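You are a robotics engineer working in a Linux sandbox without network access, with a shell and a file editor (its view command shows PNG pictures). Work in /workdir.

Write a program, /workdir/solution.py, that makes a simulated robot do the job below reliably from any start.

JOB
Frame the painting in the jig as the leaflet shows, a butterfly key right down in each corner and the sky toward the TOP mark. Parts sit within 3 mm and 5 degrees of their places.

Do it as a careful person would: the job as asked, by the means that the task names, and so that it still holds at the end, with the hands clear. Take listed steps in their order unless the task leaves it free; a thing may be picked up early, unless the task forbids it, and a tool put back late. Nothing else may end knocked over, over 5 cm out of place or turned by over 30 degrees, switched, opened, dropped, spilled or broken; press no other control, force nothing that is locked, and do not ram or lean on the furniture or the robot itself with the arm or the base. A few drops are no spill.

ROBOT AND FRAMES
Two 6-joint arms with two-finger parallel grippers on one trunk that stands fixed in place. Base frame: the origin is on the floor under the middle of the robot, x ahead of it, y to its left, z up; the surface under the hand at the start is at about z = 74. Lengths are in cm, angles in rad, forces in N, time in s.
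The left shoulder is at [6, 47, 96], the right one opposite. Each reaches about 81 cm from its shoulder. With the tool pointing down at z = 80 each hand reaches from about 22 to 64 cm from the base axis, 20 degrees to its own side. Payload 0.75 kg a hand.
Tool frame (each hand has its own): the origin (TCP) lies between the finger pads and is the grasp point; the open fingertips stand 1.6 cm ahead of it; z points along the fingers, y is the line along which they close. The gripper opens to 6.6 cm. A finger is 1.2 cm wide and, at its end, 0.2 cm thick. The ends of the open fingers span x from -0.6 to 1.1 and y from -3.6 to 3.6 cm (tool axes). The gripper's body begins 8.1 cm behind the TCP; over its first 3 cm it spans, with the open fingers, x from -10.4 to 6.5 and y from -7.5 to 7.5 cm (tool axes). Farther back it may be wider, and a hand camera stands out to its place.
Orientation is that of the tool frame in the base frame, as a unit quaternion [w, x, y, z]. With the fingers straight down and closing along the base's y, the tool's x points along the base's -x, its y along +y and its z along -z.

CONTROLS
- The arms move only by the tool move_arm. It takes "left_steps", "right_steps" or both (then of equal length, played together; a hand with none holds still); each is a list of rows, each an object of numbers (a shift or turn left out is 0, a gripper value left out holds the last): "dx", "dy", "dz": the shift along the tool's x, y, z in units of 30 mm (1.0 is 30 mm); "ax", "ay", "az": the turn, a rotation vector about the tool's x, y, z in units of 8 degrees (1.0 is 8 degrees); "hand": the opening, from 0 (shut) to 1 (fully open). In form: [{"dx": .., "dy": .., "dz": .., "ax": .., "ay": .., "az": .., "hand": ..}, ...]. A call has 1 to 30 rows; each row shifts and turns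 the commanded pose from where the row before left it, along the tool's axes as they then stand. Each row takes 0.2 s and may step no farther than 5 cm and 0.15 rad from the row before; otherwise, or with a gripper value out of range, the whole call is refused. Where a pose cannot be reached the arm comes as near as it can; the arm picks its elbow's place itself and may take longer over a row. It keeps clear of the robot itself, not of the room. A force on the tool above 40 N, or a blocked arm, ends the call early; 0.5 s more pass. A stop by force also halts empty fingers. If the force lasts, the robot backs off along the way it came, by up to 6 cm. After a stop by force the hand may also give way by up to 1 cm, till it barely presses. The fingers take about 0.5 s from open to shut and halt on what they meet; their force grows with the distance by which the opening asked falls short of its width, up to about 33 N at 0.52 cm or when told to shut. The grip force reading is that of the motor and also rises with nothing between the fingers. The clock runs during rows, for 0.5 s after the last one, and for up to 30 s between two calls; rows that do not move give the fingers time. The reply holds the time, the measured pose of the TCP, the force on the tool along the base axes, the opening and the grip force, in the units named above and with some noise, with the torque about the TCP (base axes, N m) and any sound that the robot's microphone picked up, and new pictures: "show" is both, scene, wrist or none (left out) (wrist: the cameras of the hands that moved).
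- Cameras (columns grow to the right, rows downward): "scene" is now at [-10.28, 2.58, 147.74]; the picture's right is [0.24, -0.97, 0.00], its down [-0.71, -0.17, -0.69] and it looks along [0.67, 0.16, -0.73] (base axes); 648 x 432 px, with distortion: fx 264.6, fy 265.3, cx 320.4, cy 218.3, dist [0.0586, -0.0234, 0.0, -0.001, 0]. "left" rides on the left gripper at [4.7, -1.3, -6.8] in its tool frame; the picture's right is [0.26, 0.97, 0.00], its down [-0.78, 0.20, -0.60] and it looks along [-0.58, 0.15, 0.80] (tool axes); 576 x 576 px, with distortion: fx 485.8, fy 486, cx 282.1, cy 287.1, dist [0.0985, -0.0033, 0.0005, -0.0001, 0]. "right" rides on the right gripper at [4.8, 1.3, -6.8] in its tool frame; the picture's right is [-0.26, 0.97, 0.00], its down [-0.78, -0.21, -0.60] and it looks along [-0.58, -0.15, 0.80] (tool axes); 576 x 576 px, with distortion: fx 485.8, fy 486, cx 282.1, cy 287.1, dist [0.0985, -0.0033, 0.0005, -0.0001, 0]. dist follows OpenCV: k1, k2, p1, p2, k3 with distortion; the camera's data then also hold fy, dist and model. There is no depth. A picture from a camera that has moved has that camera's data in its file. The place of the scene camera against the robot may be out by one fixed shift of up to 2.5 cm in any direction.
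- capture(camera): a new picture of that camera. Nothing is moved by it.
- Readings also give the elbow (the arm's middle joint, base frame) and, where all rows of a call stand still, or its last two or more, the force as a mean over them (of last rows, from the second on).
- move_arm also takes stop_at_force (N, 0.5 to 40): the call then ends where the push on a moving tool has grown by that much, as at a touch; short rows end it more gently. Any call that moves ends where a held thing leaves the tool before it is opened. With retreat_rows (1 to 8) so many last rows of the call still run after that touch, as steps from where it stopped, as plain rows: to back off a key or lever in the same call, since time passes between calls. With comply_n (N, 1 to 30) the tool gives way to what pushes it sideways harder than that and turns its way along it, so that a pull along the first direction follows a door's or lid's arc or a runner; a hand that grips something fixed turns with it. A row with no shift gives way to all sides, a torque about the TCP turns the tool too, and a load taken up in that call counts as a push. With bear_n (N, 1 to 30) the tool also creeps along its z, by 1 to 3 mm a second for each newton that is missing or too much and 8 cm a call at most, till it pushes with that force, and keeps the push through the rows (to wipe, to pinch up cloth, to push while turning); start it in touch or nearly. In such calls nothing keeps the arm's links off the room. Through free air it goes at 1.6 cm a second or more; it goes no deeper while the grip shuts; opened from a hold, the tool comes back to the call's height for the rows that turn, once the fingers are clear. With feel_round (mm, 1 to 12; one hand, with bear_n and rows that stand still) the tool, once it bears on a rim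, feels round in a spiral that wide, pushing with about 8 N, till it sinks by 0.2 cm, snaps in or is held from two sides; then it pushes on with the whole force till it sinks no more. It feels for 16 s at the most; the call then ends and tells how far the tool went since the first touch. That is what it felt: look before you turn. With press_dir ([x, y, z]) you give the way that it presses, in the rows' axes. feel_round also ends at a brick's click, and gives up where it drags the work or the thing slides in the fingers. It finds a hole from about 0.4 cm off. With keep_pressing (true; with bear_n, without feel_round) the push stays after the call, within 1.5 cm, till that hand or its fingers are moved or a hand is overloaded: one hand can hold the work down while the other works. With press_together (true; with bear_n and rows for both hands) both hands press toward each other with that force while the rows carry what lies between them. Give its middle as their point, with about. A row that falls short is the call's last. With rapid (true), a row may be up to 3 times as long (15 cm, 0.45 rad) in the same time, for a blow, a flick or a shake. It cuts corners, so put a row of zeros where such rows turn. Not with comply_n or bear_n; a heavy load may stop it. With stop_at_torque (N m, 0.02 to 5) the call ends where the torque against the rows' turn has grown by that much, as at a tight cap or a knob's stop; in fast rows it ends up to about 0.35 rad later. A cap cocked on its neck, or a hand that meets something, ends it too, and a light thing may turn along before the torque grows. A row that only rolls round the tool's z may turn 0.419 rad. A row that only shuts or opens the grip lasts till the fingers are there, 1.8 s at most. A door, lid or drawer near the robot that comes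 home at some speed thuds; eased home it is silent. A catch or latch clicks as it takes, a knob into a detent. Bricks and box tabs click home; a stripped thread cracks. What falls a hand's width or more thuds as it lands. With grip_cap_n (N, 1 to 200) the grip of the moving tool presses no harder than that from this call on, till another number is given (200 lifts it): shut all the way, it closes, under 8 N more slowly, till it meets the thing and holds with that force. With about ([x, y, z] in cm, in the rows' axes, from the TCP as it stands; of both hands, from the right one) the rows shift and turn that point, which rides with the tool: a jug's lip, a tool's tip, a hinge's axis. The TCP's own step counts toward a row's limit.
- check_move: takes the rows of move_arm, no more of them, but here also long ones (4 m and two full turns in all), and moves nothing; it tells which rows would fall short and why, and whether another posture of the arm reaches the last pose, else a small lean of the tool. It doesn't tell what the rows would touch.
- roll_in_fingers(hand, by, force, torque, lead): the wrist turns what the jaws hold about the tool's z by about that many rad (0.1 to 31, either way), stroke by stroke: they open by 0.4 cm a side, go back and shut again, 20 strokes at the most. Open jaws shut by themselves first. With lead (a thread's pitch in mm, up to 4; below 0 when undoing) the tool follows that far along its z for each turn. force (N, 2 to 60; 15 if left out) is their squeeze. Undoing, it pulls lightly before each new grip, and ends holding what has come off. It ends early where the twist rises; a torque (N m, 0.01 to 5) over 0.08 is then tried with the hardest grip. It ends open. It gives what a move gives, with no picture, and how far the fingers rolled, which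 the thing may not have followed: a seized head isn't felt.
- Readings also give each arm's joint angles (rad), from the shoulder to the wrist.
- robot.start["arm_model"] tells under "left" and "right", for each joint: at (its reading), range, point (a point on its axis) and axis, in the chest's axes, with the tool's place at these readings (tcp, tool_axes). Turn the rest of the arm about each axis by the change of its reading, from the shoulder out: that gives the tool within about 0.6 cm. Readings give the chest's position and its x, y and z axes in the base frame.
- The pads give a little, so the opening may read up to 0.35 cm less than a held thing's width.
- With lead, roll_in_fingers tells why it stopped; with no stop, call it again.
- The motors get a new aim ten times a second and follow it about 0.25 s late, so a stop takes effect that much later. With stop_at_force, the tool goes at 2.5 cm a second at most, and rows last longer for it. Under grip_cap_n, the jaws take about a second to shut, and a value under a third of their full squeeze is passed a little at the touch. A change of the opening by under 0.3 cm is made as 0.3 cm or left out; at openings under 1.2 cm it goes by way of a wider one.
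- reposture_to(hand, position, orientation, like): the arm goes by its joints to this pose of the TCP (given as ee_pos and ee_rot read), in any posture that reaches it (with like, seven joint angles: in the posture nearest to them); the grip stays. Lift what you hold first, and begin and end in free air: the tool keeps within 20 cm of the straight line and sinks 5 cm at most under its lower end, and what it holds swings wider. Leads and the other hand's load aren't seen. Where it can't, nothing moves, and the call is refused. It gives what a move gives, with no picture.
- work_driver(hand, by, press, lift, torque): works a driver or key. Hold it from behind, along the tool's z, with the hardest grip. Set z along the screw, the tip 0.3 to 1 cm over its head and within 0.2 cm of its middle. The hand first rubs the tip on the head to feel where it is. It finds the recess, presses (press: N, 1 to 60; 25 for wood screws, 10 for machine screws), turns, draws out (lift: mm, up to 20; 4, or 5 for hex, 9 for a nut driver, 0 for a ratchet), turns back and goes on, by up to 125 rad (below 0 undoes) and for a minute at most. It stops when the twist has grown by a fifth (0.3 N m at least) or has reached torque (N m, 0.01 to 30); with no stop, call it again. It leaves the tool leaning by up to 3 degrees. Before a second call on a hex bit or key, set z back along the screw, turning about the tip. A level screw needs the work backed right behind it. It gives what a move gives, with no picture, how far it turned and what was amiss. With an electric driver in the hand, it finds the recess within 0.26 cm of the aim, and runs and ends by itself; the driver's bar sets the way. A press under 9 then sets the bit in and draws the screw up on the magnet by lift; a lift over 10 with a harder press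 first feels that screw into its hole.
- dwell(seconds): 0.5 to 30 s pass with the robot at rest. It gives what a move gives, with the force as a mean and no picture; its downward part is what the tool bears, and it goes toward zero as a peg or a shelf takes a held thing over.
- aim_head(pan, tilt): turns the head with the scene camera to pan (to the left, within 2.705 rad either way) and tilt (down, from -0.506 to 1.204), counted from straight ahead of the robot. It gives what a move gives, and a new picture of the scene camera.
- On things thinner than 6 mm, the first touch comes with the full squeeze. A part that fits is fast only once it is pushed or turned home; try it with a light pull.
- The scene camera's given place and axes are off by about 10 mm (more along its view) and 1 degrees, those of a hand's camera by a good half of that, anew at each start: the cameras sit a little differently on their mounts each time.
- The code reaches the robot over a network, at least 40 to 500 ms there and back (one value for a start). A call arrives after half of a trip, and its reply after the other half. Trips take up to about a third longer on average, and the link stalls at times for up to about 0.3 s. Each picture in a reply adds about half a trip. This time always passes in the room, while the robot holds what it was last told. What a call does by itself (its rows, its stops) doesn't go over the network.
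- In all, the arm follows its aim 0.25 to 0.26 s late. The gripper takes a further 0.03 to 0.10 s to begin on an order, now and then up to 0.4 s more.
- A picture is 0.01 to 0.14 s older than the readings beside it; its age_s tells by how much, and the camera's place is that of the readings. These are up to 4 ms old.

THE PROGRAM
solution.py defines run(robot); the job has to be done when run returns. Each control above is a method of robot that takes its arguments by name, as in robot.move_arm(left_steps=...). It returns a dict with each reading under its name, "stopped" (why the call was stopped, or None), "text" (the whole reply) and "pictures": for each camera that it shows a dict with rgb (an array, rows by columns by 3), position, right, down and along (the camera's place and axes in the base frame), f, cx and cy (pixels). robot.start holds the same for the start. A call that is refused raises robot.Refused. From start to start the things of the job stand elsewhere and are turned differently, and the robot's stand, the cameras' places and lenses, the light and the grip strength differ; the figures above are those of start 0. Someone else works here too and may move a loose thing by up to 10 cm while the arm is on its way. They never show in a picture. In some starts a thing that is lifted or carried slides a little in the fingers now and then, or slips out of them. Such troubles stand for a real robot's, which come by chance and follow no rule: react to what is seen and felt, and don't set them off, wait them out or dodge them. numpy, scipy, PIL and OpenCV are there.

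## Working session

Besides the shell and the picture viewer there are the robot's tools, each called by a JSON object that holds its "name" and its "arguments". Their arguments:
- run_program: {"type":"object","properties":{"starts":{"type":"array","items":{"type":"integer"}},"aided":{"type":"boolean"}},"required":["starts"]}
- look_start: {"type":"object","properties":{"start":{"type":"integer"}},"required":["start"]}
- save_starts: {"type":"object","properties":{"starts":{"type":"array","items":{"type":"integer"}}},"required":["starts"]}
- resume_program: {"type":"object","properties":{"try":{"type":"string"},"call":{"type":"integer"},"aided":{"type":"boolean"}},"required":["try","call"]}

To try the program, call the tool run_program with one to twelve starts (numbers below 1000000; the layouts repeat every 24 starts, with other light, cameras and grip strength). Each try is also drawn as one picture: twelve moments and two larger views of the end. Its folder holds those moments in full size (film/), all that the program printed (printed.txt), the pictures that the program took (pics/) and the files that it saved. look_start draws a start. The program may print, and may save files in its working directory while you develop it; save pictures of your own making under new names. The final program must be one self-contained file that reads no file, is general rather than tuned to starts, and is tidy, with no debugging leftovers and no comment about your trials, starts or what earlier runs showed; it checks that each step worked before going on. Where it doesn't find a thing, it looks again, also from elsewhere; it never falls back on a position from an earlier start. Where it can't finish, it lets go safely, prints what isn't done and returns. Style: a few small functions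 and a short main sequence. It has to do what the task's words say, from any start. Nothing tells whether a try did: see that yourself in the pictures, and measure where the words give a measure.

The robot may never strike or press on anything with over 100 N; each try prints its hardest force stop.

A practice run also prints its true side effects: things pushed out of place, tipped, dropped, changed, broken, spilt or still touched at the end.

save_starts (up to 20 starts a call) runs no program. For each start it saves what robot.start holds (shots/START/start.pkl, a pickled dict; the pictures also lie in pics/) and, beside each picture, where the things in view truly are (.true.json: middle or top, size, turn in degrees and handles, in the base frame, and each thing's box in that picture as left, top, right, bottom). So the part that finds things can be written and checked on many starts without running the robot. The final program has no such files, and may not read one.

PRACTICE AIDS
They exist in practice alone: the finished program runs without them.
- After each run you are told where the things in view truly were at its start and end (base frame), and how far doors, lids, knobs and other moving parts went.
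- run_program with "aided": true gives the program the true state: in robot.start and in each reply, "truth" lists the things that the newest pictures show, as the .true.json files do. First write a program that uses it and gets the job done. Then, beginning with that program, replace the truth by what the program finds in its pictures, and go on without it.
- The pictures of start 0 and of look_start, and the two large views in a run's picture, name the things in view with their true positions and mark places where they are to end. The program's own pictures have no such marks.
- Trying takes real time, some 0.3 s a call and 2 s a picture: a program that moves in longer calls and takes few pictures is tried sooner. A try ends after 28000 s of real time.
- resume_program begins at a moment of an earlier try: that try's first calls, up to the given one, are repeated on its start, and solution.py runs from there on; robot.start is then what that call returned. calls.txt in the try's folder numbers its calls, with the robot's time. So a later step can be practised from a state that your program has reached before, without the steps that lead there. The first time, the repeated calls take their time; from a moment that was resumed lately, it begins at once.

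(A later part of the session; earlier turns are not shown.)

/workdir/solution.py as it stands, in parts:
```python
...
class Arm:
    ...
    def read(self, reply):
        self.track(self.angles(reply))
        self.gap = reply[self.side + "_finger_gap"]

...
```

```bash
cd /workdir; cat src/a_geometry.py src/b_shapes.py src/c_vision.py src/d_kinematics.py; cat dev/build.py
```

```text
"""Frame a two-panel painting in a jig: four mitred rails, four butterfly keys, two panels.

Lengths are in cm and angles in rad. A pose is a 4 x 4 matrix in the base frame.
"""
import copy
import itertools
from collections import Counter, namedtuple

import cv2
import numpy as np
from numpy.linalg import inv, norm
from scipy.spatial import ConvexHull
from scipy.spatial.transform import Rotation

DEG = np.pi / 180
TABLE = 74.0
RANDOM = np.random.default_rng(1)


# ---------------------------------------------------------------- poses

def shift(x=0.0, y=0.0, z=0.0):
    pose = np.eye(4)
    pose[:3, 3] = x, y, z
    return pose


def turn(axis, angle):
    """Pose (or stack of poses) turned about axis 0, 1 or 2."""
    angle = np.asarray(angle, float)
    pose = np.broadcast_to(np.eye(4), angle.shape + (4, 4)).copy()
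    i, j = (axis + 1) % 3, (axis + 2) % 3
    pose[..., i, i] = pose[..., j, j] = np.cos(angle)
    pose[..., j, i], pose[..., i, j] = np.sin(angle), -np.sin(angle)
    return pose


def planar(x, y, z, yaw):
    return shift(x, y, z) @ turn(2, yaw)


def yaw_of(pose):
    return np.arctan2(pose[1, 0], pose[0, 0])


def wrap(angle, period=2 * np.pi):
    return (angle + period / 2) % period - period / 2


def carry(pose, points):
    """Points taken from a pose's frame into its parent's."""
    return np.asarray(points, float) @ pose[:3, :3].T + pose[:3, 3]


def screw(twist, centre=np.zeros(3)):
    """The motion that shifts `centre` by twist[:3] and turns about it by twist[3:]."""
    pose = np.eye(4)
    pose[:3, :3] = Rotation.from_rotvec(twist[3:]).as_matrix()
    pose[:3, 3] = twist[:3] + centre - pose[:3, :3] @ centre
    return pose


def between(start, end):
    """Shift and rotation vector, in the base axes, from one pose to another."""
    rotation = Rotation.from_matrix(end[:3, :3] @ start[:3, :3].T)
    return np.r_[end[:3, 3] - start[:3, 3], rotation.as_rotvec()]


STILL = np.zeros((0, 6))


def wobble(pose, shifts, turns):
    """Twists about the base origin: typical shifts along, and turns about, a pose's axes."""
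    axes = pose[:3, :3].T
    moves = np.c_[axes * np.reshape(shifts, (-1, 1)), np.zeros((3, 3))]
    spins = axes * np.reshape(turns, (-1, 1))
    modes = np.r_[moves, np.c_[np.cross(pose[:3, 3], spins), spins]]
    return modes[norm(modes, axis=1) > 0]


# ---------------------------------------------------------------- shapes

class Shape:
    """Visible edges, sampled every millimetre, and the convex solids that hide them."""

    def __init__(self, edges, solids):
        points, tangents = [], []
        for a, b in edges:
            n = max(2, int(norm(b - a) / 0.1))
            points.append(a + np.outer((np.arange(n) + 0.5) / n, b - a))
            tangents.append(np.tile((b - a) / norm(b - a), (n, 1)))
        self.points, self.tangents = np.concatenate(points), np.concatenate(tangents)
        self.solids = solids
        self.planes = [np.unique(ConvexHull(s).equations.round(5), axis=0) for s in solids]
        self.corners = np.concatenate(solids)
        self.middle, self.size = (self.corners.max(0) + self.corners.min(0)) / 2, np.ptp(self.corners, axis=0)

    def hides(self, eye, points):
        """Which points lie behind the shape as seen from the eye (all in the shape's frame)."""
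        hidden = np.zeros(len(points), bool)
        for planes in self.planes:
            a = planes[:, :3] @ eye + planes[:, 3] + 0.02
            b = points @ planes[:, :3].T + planes[:, 3] + 0.02
            t = a / np.where(a == b, 1e-9, a - b)
            enter = np.where(a > 0, np.where(b <= 0, t, 1), 0).max(1)
            leave = np.where((a <= 0) & (b > 0), t, 1).min(1)
            hidden |= enter < leave
        return hidden

    def gap(self, points):
        """Rough signed distance of points from the shape."""
        return np.min([(points @ p[:, :3].T + p[:, 3]).max(-1) for p in self.planes], axis=0)

    def lowered(self, pose, floor):
        """A pose shifted up or down until the shape touches a floor."""
        return shift(z=floor - carry(pose, self.corners)[:, 2].min()) @ pose

    def resting(self, pose, floor):
        """The nearest pose in which the shape lies on a floor with one of its six sides."""
        axis = pose[:3, np.abs(pose[2, :3]).argmax()]
        spin = Rotation.align_vectors([[0, 0, 1]], [axis * np.sign(axis[2])])[0].as_rotvec()
        return self.lowered(screw(np.r_[0, 0, 0, spin], carry(pose, self.middle)) @ pose, floor)


Body = namedtuple("Body", "shape pose")


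def level(outline, z):
    return np.array([(x, y, z) for x, y in outline], float)


def prism(outline, low, high):
    return np.r_[level(outline, low), level(outline, high)]


def ring(corners):
    return list(zip(corners, np.roll(corners, -1, axis=0)))


def oblong(x0, x1, y0, y1):
    return [(x0, y0), (x1, y0), (x1, y1), (x0, y1)]


def box_edges(outline, low, high):
    foot, top = level(outline, low), level(outline, high)
    return ring(foot) + ring(top) + list(zip(foot, top))


HALF = 9.05
RAIL_TOP, RAIL_FACE, LEDGE_TOP, RAIL_WIDTH = 1.8, 3.0, 0.8, 4.3
SOCKET_FLOOR, SOCKET_FROM_TIP = 0.6, 2.1
KEY_HEIGHT, PANEL_HEIGHT, PLATE, BLOCK_TOP = 1.6, 2.0, 1.2, 0.8


def rail_shape():
    """Origin under the middle of the outer face; x along the rail, y toward its ledge."""
    tip = np.array([HALF, 0.0])
    along, into = np.array([-1, 1]) / np.sqrt(2), np.array([-1, -1]) / np.sqrt(2)
    socket = [tip + along * (SOCKET_FROM_TIP + s) + into * d
              for s, d in ((-0.41, 0), (-0.70, 1.135), (0.70, 1.135), (0.41, 0))]
    end = [tip, *socket, np.array([HALF - RAIL_FACE, RAIL_FACE])]
    knee = np.array([HALF - RAIL_WIDTH, RAIL_WIDTH])
    flip = np.array([-1, 1])
    foot = [tip, knee, knee * flip, tip * flip]
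    ledge = level([end[-1], knee, knee * flip, end[-1] * flip], LEDGE_TOP)
    edges = ring(level(end + [p * flip for p in end[::-1]], RAIL_TOP - 0.015))
    edges += ring(level(foot, 0)) + ring(ledge)[:3]
    solids = [prism(foot, 0, SOCKET_FLOOR),
              prism([end[-1], knee, knee * flip, end[-1] * flip], 0, LEDGE_TOP),
              prism([socket[2], socket[3], end[-1], end[-1] * flip, socket[3] * flip,
                     socket[2] * flip], 0, RAIL_TOP),
              prism([(socket[1][0], 0), socket[1], socket[2], socket[2] * flip,
                     socket[1] * flip, (-socket[1][0], 0)], 0, RAIL_TOP),
              prism(oblong(-6, 6, 0, RAIL_FACE), 0, RAIL_TOP)]
    for side in (1, flip):
        edges += [prism([tip * side], 0, RAIL_TOP), prism([knee * side], 0, LEDGE_TOP)]
        solids.append(prism(np.array([tip, socket[0], socket[1], (socket[1][0], 0)]) * side,
                            0, RAIL_TOP))
        pin = np.array([3.0, 3.65]) * side
        around = np.array([(np.cos(a), np.sin(a)) for a in np.arange(8) * np.pi / 4])
        edges += ring(level(pin + 0.16 * around, 1.38))
        solids.append(np.r_[prism(pin + 0.3 * around, 0.7, 1.2), level(pin + 0.15 * around, 1.38)])
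    return Shape(edges, solids)


def key_shape():
    """Origin under the waist; x from end to end. The foot is chamfered, the top bevelled."""
    def bow(inset, z):
        half, waist = 1.1 - inset, 0.385 - 1.03 * inset
        wing = waist + 0.243 * half
        return level([(half, wing), (0, waist), (-half, wing),
                      (-half, -wing), (0, -waist), (half, -wing)], z)
    bows = np.array([bow(0.13, 0), bow(0, 0.3), bow(0, KEY_HEIGHT - 0.09), bow(0.04, KEY_HEIGHT)])
    edges = [edge for corners in bows for edge in ring(corners)]
    edges += [edge for i in range(6) for edge in zip(bows[:, i], bows[1:, i])]
    return Shape(edges, [bows[:, half].reshape(-1, 3) for half in ([0, 1, 4, 5], [1, 2, 3, 4])])


def panel_shape():
    """Origin under the middle; x toward the sky."""
    outline = oblong(-5.95, 5.95, -2.925, 2.925)
    return Shape(box_edges(outline, 0, PANEL_HEIGHT), [prism(outline, 0, PANEL_HEIGHT)])


def jig_shape():
    """Origin on the plate in the middle of the frame; x toward the TOP mark."""
    plate = oblong(-11.1, 12.9, -11.1, 11.1)
    edges = ring(level(plate, 0)) + ring(level(plate, -PLATE))
    edges += ring(level(oblong(11.0, 12.4, -2.19, 2.19), 0))
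    solids = [prism(plate, -PLATE, 0)]
    section = [(9.12, 0), (9.12, 0.5), (9.34, BLOCK_TOP), (10.54, BLOCK_TOP), (10.54, 0)]
    for quarter, side in itertools.product(range(4), (1, -1)):
        a, b = (carry(turn(2, quarter * np.pi / 2), [(x, side * y, z) for x, z in section])
                for y in (4.58, 8.58))
        edges += ring(a) + ring(b) + list(zip(a, b))
        solids.append(np.r_[a, b])
    return Shape(edges, solids)


def trimmings_shape():
    """The label and the four bolts on the jig's plate."""
    around = 0.8 * np.array([(np.cos(a), np.sin(a)) for a in np.arange(8) * np.pi / 4])
    label = oblong(11.0, 12.4, -2.19, 2.19)
    bolts = [prism(around + middle, 0, 0.4) for middle in oblong(-10.1, 11.9, -10.1, 10.1)]
    return Shape(ring(level(label, 0)), [prism(label, 0, 0.05), *bolts])


TIP = np.array([0.37, 0.0, 1.6])


def finger_shape():
    """The finger on the tool's +y side when shut, in the tool frame."""
    near, far, back = (0.87, 0, 1.61), (-0.13, 0, 1.59), (0.87, 0.152, 1.61)
    roots = [(1.855, 0.527, -3.475), (-1.925, 0.492, -3.54), (1.9, 2.404, -3.475), (-1.925, 2.4, -3.54)]
    edges = np.array([(near, far), (near, back), (near, roots[0]), (far, roots[1]),
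                      (back, roots[2]), ((0.244, 0.178, -0.153), (0.898, 0.527, -3.49))])
    blade = [near, far, back, (-0.13, 0.152, 1.59), *roots]
    heel = [*roots, *((x, y, z) for x, z in ((2.45, -4.3), (2.5, -6), (-2.2, -6)) for y in (0.55, 2.9))]
    return Shape(edges, [np.array(blade), np.array(heel)])


RAIL, KEY, PANEL = rail_shape(), key_shape(), panel_shape()
JIG, TRIMMINGS, FINGER = jig_shape(), trimmings_shape(), finger_shape()


def fingers(tool, gap):
    return [Body(FINGER, tool @ np.diag([1, side, 1, 1]) @ shift(y=gap / 2)) for side in (1, -1)]


# ---------------------------------------------------------------- matching shapes to pictures

Fit = namedtuple("Fit", "motion score count weight")
BINS = 8


class Picture:
    """A picture with its camera's pose (x right, y down, z ahead) and lens."""

    def __init__(self, data):
        self.rgb = np.asarray(data["rgb"])
        self.pose = shift(*data["position"])
        self.pose[:3, :3] = Rotation.from_matrix(
            np.array([data["right"], data["down"], data["along"]]).T).as_matrix()
        self.focal = np.array([data["f"], data.get("fy", data["f"])])
        self.middle = np.array([data["cx"], data["cy"]])
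        self.dist = np.array(data.get("dist", np.zeros(5)), float)
        self.size = np.array(self.rgb.shape[1::-1])
        self.smooth = cv2.GaussianBlur(self.rgb.astype(np.float32), (0, 0), 0.8)
        self.tone = cv2.GaussianBlur(16 * np.sqrt(self.rgb.astype(np.float32)), (0, 0), 0.8)
        self.anchored = False  # whether the jig in it has told the camera's pose
        self.blank([])

    def blank(self, bodies):
        """Leave out the pixels that show these bodies."""
        self.clear, self.maps = ~self.silhouette(bodies, 5), {}

    def project(self, points):
        local = (np.asarray(points, float) - self.pose[:3, 3]) @ self.pose[:3, :3]
        x, y = np.moveaxis(local[..., :2] / np.maximum(local[..., 2:], 0.2), -1, 0)
        k1, k2, p1, p2, k3 = self.dist
        r = np.minimum(x * x + y * y, 2.5)
        gain = 1 + r * (k1 + r * (k2 + r * k3))
        bent = [x * gain + 2 * p1 * x * y + p2 * (r + 2 * x * x),
                y * gain + 2 * p2 * x * y + p1 * (r + 2 * y * y)]
        return np.stack(bent, -1) * self.focal + self.middle

    def on_plane(self, pixels, z):
        """Where the rays of these pixels meet the level plane at height z."""
        flat = (np.reshape(pixels, (-1, 1, 2)) - self.middle) / self.focal
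        rays = np.c_[cv2.undistortPoints(flat, np.eye(3), self.dist)[:, 0], np.ones(len(flat))]
        rays = rays @ self.pose[:3, :3].T
        return self.pose[:3, 3] + rays * (z - self.pose[2, 3]) / np.minimum(rays[:, 2:], -1e-3)

    def shows(self, pixels, border=4, mask=True):
        inside = ((pixels >= border) & (pixels < self.size - border)).all(-1)
        u, v = np.moveaxis(np.clip(pixels, 0, self.size - 1).round().astype(int), -1, 0)
        return inside & (self.clear & mask)[v, u]

    def silhouette(self, bodies, grow=0):
        mask = np.zeros(self.rgb.shape[:2], np.uint8)
        for body in bodies:
            for solid in body.shape.solids:
                pixels = np.clip(self.project(carry(body.pose, solid)), -4000, 4000)
                cv2.fillConvexPoly(mask, cv2.convexHull(pixels.round().astype(np.int32)), 1)
        return cv2.dilate(mask, np.ones((2 * grow + 1,) * 2, np.uint8)) > 0

    def edge_map(self, scale):
        """Edge strength (0 to 1) for each direction of the normal, in cells of `scale` pixels."""
        if scale not in self.maps and scale == 1:
            gx, gy = (cv2.Sobel(self.tone, cv2.CV_32F, *d, scale=0.25) for d in ((1, 0), (0, 1)))
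            xx, xy, yy = (cv2.GaussianBlur((a * b).sum(2), (0, 0), 0.8)
                          for a, b in ((gx, gx), (gx, gy), (gy, gy)))
            double = np.arange(BINS, dtype=np.float32)[:, None, None] * (2 * np.pi / BINS)
            ridge = np.hypot(xx - yy, 2 * xy) + 1e-6
            facing = np.maximum((np.cos(double) * (xx - yy) + np.sin(double) * 2 * xy) / ridge, 0)
            self.maps[1] = facing ** 2 * (self.clear * ridge / (ridge + 250)).astype(np.float32)
        elif scale not in self.maps:
            self.maps[scale] = np.array([
                cv2.GaussianBlur(cv2.dilate(layer, np.ones((scale, scale), np.uint8))
                                 [scale // 2::scale, scale // 2::scale], (0, 0), 0.7)
                for layer in self.edge_map(1)])
        return self.maps[scale]

    def edge_sum(self, pixels, bins, scale):
        """For each row of pixels, the summed strength of the edges there that run the given ways."""
        layers, cells = self.edge_map(scale), ((pixels + 0.5) / scale).astype(int)
        u, v = np.moveaxis(np.clip(cells, 0, np.array(layers.shape[:0:-1]) - 1), -1, 0)
        return (layers[bins, v, u] * ((u == cells[..., 0]) & (v == cells[..., 1]))).sum(1)


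class Outline:
    """The edge points of some bodies that one picture can show, evenly spread over it."""

    def __init__(self, picture, bodies, screens, motion):
        self.picture = picture
        bodies = [Body(b.shape, motion @ b.pose) for b in bodies]
        points = np.concatenate([carry(b.pose, b.shape.points) for b in bodies])
        tangents = np.concatenate([b.shape.tangents @ b.pose[:3, :3].T for b in bodies])
        pixels = picture.project(points)
        run = picture.project(points + 0.01 * tangents) - pixels
        length = norm(run, axis=1) + 1e-9
        keep = (np.diff(np.cumsum(length * 10) // 4, prepend=0) > 0) & picture.shows(pixels)
        for body in bodies + list(screens):
            back = inv(body.pose)
            keep[keep] = ~body.shape.hides(carry(back, picture.pose[:3, 3]), carry(back, points[keep]))
        self.points = carry(inv(motion), points[keep])
        self.normals = (run / length[:, None])[keep] @ np.array([[0, -1], [1, 0]])
        self.bins = np.round(np.arctan2(self.normals[:, 1], self.normals[:, 0]) * BINS / np.pi).astype(int) % BINS

    def linearise(self, motion, modes):
        """Pixels after the motion, and how each mode (a twist) moves them."""
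        points = carry(motion, self.points)
        pixels = self.picture.project(points)
        moved = points[:, None] + 1e-3 * (modes[:, :3] + np.cross(modes[:, 3:], points[:, None]))
        return pixels, (self.picture.project(moved) - pixels[:, None]) * 1e3

    def edges(self, pixels, window):
        """Offset along each normal to the best edge within the window, and its strength."""
        steps = np.arange(-window - 1, window + 1.01, 0.5)
        side = self.normals @ np.array([[0, 1], [-1, 0]])
        grid = pixels[:, None] + steps[:, None] * self.normals[:, None]
        profile = sum(cv2.remap(self.picture.tone, (grid + k * side[:, None]).astype(np.float32), None,
                                cv2.INTER_LINEAR) for k in (-2, -1, 0, 1, 2)) / 5
        slope = norm(profile[:, 2:] - profile[:, :-2], axis=2)
        before, here, after = slope[:, :-2], slope[:, 1:-1], slope[:, 2:]
        steps = steps[2:-2]
        peak = (here >= before) & (here >= after) & self.picture.shows(grid[:, 2:-2], 1)
        strength = peak * here ** 2 / (here ** 2 + 25)
        best = np.arange(len(pixels)), (strength * here ** 0.3 * np.exp(-(steps / window) ** 2)).argmax(1)
        bend = np.minimum(before[best] - 2 * here[best] + after[best], -1e-6)
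        return steps[best[1]] + np.clip(0.25 * (before[best] - after[best]) / bend, -0.3, 0.3), strength[best]


def coarse_guesses(outlines, modes, centre, spread):
    """The few most promising mixes of the modes round `centre`, by a search from coarse to fine."""
    parts = []
    motion = screw_of(centre, modes, outlines)
    for outline in outlines:
        few = slice(None, None, 1 + len(outline.points) * len(outlines) // 260)
        pixels, moves = outline.linearise(motion, modes)
        parts.append((outline.picture, pixels[few], moves[few], outline.normals[few], outline.bins[few]))
    across = np.concatenate([np.einsum("nkd,nd->nk", p[2], p[3]) for p in parts])
    firmness = across.T @ across / len(across)

    def scatter(shape, pixels):
        """Random mixes that move the edges by about so many pixels, and no more than the modes allow."""
        root = np.linalg.cholesky(inv(np.eye(len(modes)) + firmness / pixels ** 2))
        return RANDOM.normal(size=(*shape, len(modes))) @ root.T

    def merit(mixes, scale):
        total = 0
        for picture, pixels, moves, _, bins in parts:
            total = total + picture.edge_sum(pixels + np.tensordot(mixes - centre, moves, (1, 1)), bins, scale)
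        return total / len(across) - 0.003 * (mixes ** 2).sum(1)

    reach = min(np.sqrt(np.trace(firmness)), 2 * spread)
    scales = [s for s in (8, 4, 2) if s < reach / 2.5] + [1]
    mixes = centre + 1.2 * scatter([int(np.clip(200 * reach, 400, 5000))], spread)
    mixes[0] = centre
    mixes = mixes[np.argsort(-merit(mixes, scales[0]))[:32]]
    for scale in np.repeat(scales, 3):
        tries = mixes[:, None] + scatter((len(mixes), 24), 0.6 * scale) * 0.8
        tries[:, 0] = mixes
        merits = merit(tries.reshape(-1, len(modes)), scale).reshape(len(mixes), -1)
        mixes = tries[np.arange(len(mixes)), merits.argmax(1)]
        mixes = mixes[np.argsort(-merits.max(1))[:max(8, int(len(mixes) * 0.9))]]
    distinct = [mixes[0]]
    for mix in mixes:
        if min(np.std(across @ (mix - other)) for other in distinct) > 1.2:
            distinct.append(mix)
    return distinct[:3]


def polish(outlines, modes, mix, windows):
    """Robust least squares on the distances to the nearest edges."""
    for window in windows:
        motion = screw_of(mix, modes, outlines)
        slopes, offsets, strengths = [], [], []
        for outline in outlines:
            pixels, moves = outline.linearise(motion, np.eye(6))
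            offset, strength = outline.edges(pixels, window)
            slopes.append(np.einsum("nkd,nd->nk", moves, outline.normals))
            offsets.append(offset)
            strengths.append(strength)
        slopes, offsets, strengths = map(np.concatenate, (slopes, offsets, strengths))
        across, step = slopes @ modes.T, np.zeros(len(mix))
        for _ in range(4):
            miss = offsets - across @ step
            weights = strengths / (1 + (miss / (0.3 * window)) ** 2) ** 2
            step = np.linalg.solve(across.T @ (across * weights[:, None]) + np.eye(len(mix)),
                                   across.T @ (weights * offsets) - mix)
        mix = mix + step
    score = np.mean(strengths * np.exp(-(miss / 1.0) ** 2))
    return mix, score, slopes.T @ (slopes * weights[:, None])


def screw_of(mix, modes, outlines):
    twist = mix @ modes
    centre = np.concatenate([o.points for o in outlines]).mean(0)
    return screw(np.r_[twist[:3] + np.cross(twist[3:], centre), twist[3:]], centre)


def align(jobs, modes):
    """The rigid motion that lays bodies onto their edges in pictures.

    jobs: (picture, bodies to match, bodies that may hide them) for each picture.
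    modes: twists of one standard deviation each, along which the motion is sought.
    """
    def outlines_after(motion):
        found = [Outline(*job, motion) for job in jobs]
        return [o for o in found if len(o.points) >= 8]

    best, best_merit = Fit(np.eye(4), 0.0, 0, np.zeros((6, 6))), -np.inf
    best_mix = np.zeros(len(modes))
    for spread in (1000, 10, 3):
        outlines = outlines_after(best.motion)
        if not outlines:
            break
        guesses = coarse_guesses(outlines, modes, best_mix, spread)
        guesses.append(polish(outlines, modes, guesses[0], (14, 12, 9, 6, 4) if spread > 3 else (5, 4))[0])
        for mix in guesses:
            seen = outlines_after(screw_of(mix, modes, outlines))
            if seen:
                mix, score, weight = polish(seen, modes, mix, (3, 3, 2, 2, 1.5))
                if score - 0.003 * mix @ mix > best_merit:
                    best_merit, best_mix = score - 0.003 * mix @ mix, mix
                    best = Fit(screw_of(mix, modes, seen), score, sum(len(o.points) for o in seen), weight)
    return best


# ---------------------------------------------------------------- kinematics

UPPER_ARM, UPPER_ARM_OFFSET, FOREARM, HAND = 30.0, 5.955, 30.0, 19.98
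LOWEST = np.array([-3.03, -1.8, 0.33, -3.03, 0.15, -3.035])
HIGHEST = np.array([3.03, 1.215, 3.08, 3.03, 2.18, 3.035])
MASSES = ((1, 0.8, (2, 0, 20.6)), (2, 0.32, (0, 0, 10.5)), (3, 0.41, (0, 0, -4.9)),
          (4, 0.115, (0, 0, 4.7)), (5, 0.84, (-1, 0, 11)))


def links(sign, q):
    """Poses of the six joints and of the tool; sign is 1 for the left arm, -1 for the right."""
    q = np.moveaxis(q, -1, 0)
    steps = [shift(6, 47 * sign, 96) @ turn(2, -sign * q[0]), turn(1, q[1]),
             shift(UPPER_ARM_OFFSET, 0, UPPER_ARM) @ turn(1, q[2]),
             shift(z=FOREARM) @ turn(2, -sign * q[3]), turn(1, q[4]),
             turn(2, -sign * q[5]), shift(z=HAND)]
    return list(itertools.accumulate(steps, np.matmul))


def forward(sign, q):
    return links(sign, q)[-1]


def jacobian(sign, q, point=np.zeros(3)):
    """Shift of a point of the tool and turn of the tool, in the base axes, for each joint's turn."""
    *joints, tool = links(sign, q)
    axes = np.array([j[:3, 1] if i in (1, 2, 4) else -sign * j[:3, 2] for i, j in enumerate(joints)])
    levers = carry(tool, point) - np.array([j[:3, 3] for j in joints])
    return np.c_[np.cross(axes, levers), axes].T


def weight_torques(sign, q):
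    """Torque of the arm's own weight on each joint, in N m."""
    *joints, tool = links(sign, q)
    torques = np.zeros(6)
    for link, mass, centre in MASSES:
        lift = jacobian(sign, q, carry(inv(tool) @ joints[link], centre))[2]
        torques[:link + 1] -= 0.0981 * mass * lift[:link + 1]
    return torques


def inverse(sign, tool):
    """Joint angles for a tool pose or a stack of them; not finite where it is out of reach."""
    wrist = tool[..., :3, 3] - HAND * tool[..., :3, 2] - [6, 47 * sign, 96]
    x, y, z = np.moveaxis(wrist, -1, 0)
    upper, offset = np.hypot(UPPER_ARM, UPPER_ARM_OFFSET), np.arctan2(UPPER_ARM_OFFSET, UPPER_ARM)
    cosine = ((wrist ** 2).sum(-1) - upper ** 2 - FOREARM ** 2) / (2 * upper * FOREARM)
    bend = np.arccos(np.where(np.abs(cosine) <= 1, cosine, np.nan))
    lean = np.arctan2(np.hypot(x, y), z) - np.arctan2(FOREARM * np.sin(bend), upper + FOREARM * cosine)
    heading = np.arctan2(y, x)
    rest = turn(1, -lean - bend) @ turn(2, -heading) @ tool
    return np.stack([-sign * heading, lean - offset, bend + offset,
                     -sign * np.arctan2(rest[..., 1, 2], rest[..., 0, 2]),
                     np.arccos(np.clip(rest[..., 2, 2], -1, 1)),
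                     -sign * np.arctan2(rest[..., 2, 1], -rest[..., 2, 0])], -1)


def within_limits(q, margin=0.0):
    return ((q >= LOWEST + margin) & (q <= HIGHEST - margin)).all(-1)


def pointing(heading, tilt):
    """Tool turned so that its camera looks toward `heading`, the fingers tilted that way."""
    return turn(2, heading) @ turn(1, np.pi - np.asarray(tilt))


"""build.py [final] [stop=NAME] [resume=STATEFILE] [extra.py]: concatenates src modules (and the debug hooks) into solution.py"""
import glob,sys,os,base64
os.chdir('/workdir')
opt=dict((a.split('=',1)+[1])[:2] for a in sys.argv[1:])
s=''.join(open(f).read() for f in sorted(glob.glob('src/[a-z]_*.py'))).rstrip()+'\n'
if 'final' not in opt:
    blob=base64.b64encode(open(opt['resume'],'rb').read()) if 'resume' in opt else None
    s+='\n\nSTOP_BEFORE = %r\nRESUME = %r\n'%(opt.get('stop'),blob)+open('dev/x_debug.py').read()
    s+=''.join(open(f).read() for f in opt if f.endswith('.py'))
open('solution.py','w').write(s); compile(s,'solution.py','exec')
```

```bash
cd /workdir; python3 dev/build.py final; python3 - <<'EOF'
import ast,re,collections
s=open('solution.py').read(); t=ast.parse(s)
print('lines',s.count('\n'))
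for i,l in enumerate(s.split('\n'),1):
    if len(l)>120: print(i,len(l),l.strip()[:70])
loads=collections.Counter()
for n in ast.walk(t):
    if isinstance(n,ast.Name) and isinstance(n.ctx,ast.Load): loads[n.id]+=1
    if isinstance(n,ast.Attribute) and isinstance(n.ctx,ast.Load): loads[n.attr]+=1
for n in ast.walk(t):
    if isinstance(n,(ast.FunctionDef,ast.ClassDef)) and not loads[n.name]: print('unused def',n.name)
    if isinstance(n,ast.Name) and isinstance(n.ctx,ast.Store) and not loads[n.id] and n.id!='_': print('unused var',n.id,n.lineno)
    if isinstance(n,ast.Attribute) and isinstance(n.ctx,ast.Store) and not loads[n.attr]: print('unused attr',n.attr,n.lineno)
for f in ast.walk(t):
    if isinstance(f,ast.FunctionDef):
        used={n.id for n in ast.walk(f) if isinstance(n,ast.Name) and isinstance(n.ctx,ast.Load)}
        for a in f.args.args:
            if a.arg not in used and a.arg!='self': print('unused arg',f.name,a.arg)
        for n in ast.walk(f):
            if isinstance(n,ast.Name) and isinstance(n.ctx,ast.Store) and n.id not in used and n.id!='_': print('unused local',f.name,n.id)
fs=[(f.end_lineno-f.lineno+1,f.name) for f in ast.walk(t) if isinstance(f,ast.FunctionDef)]
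print(len(fs),sorted(fs)[::-1][:16])
print('no doc:',[f.name for f in t.body if isinstance(f,ast.FunctionDef) and not ast.get_docstring(f) and f.end_lineno-f.lineno>6])
EOF
```

```text
lines 2317
1287 127 return -0.4 < clearance(found, bench.known(part)) < 0.6 and (part.kind
1379 121 body, roomy = (np.minimum(over(heights, tools, BODY), arm_over(heights
1380 125 cost = (np.maximum(0.85 - q[:, 2], 0) * 7 + np.maximum(0.7 - q[:, 4], 
1516 123 awkwardness(arm, room, np.array([backed_off(tools, r) for r in (3.2, 6
1555 125 costs = 0.25 * np.maximum(12 - lookup(inland, spots[:, :3, 3]), 0) + 0
1564 121 return [(cost, turn(axis, sense * angle * DEG)) for cost, angle in ((0
1583 123 ways = [(extra + putting_costs(arm, room, bench.goal(way), way.way, gr
1628 122 parts = [part for part in parts if not overlaps(goal, [b for b in benc
1847 122 yield 1.0, [shift(z=rise) @ pose @ start for start in TURNS.get(kind.n
2147 122 spots = [carry(stages()[0], face + normal) + (0, 0, 3), *(carry(pose, 
2222 125 return part.kind is place.kind and part.doubt <= SEEN and beside < 0.4
2228 121 if not part.on_table() and nearly_home(bench, part, place) and not (pa
unused def __init__
unused def __init__
unused def __init__
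unused def __init__
unused def __init__
unused def __init__
unused def __init__
222 [(38, 'coarse_guesses'), (35, 'push_rail'), (34, 'pick'), (30, 'spot'), (29, 'rail_shape'), (29, 'check_part'), (26, 'align'), (22, 'seat_flat'), (22, 'key_guesses'), (21, 'send'), (21, 'polish'), (20, 'vantage'), (20, 'meet_jig'), (18, 'route'), (18, 'fallen_guesses'), (17, 'press')]
no doc: ['route', 'picking_costs', 'putting_costs', 'get_bearings', 'withdraw', 'run']
```

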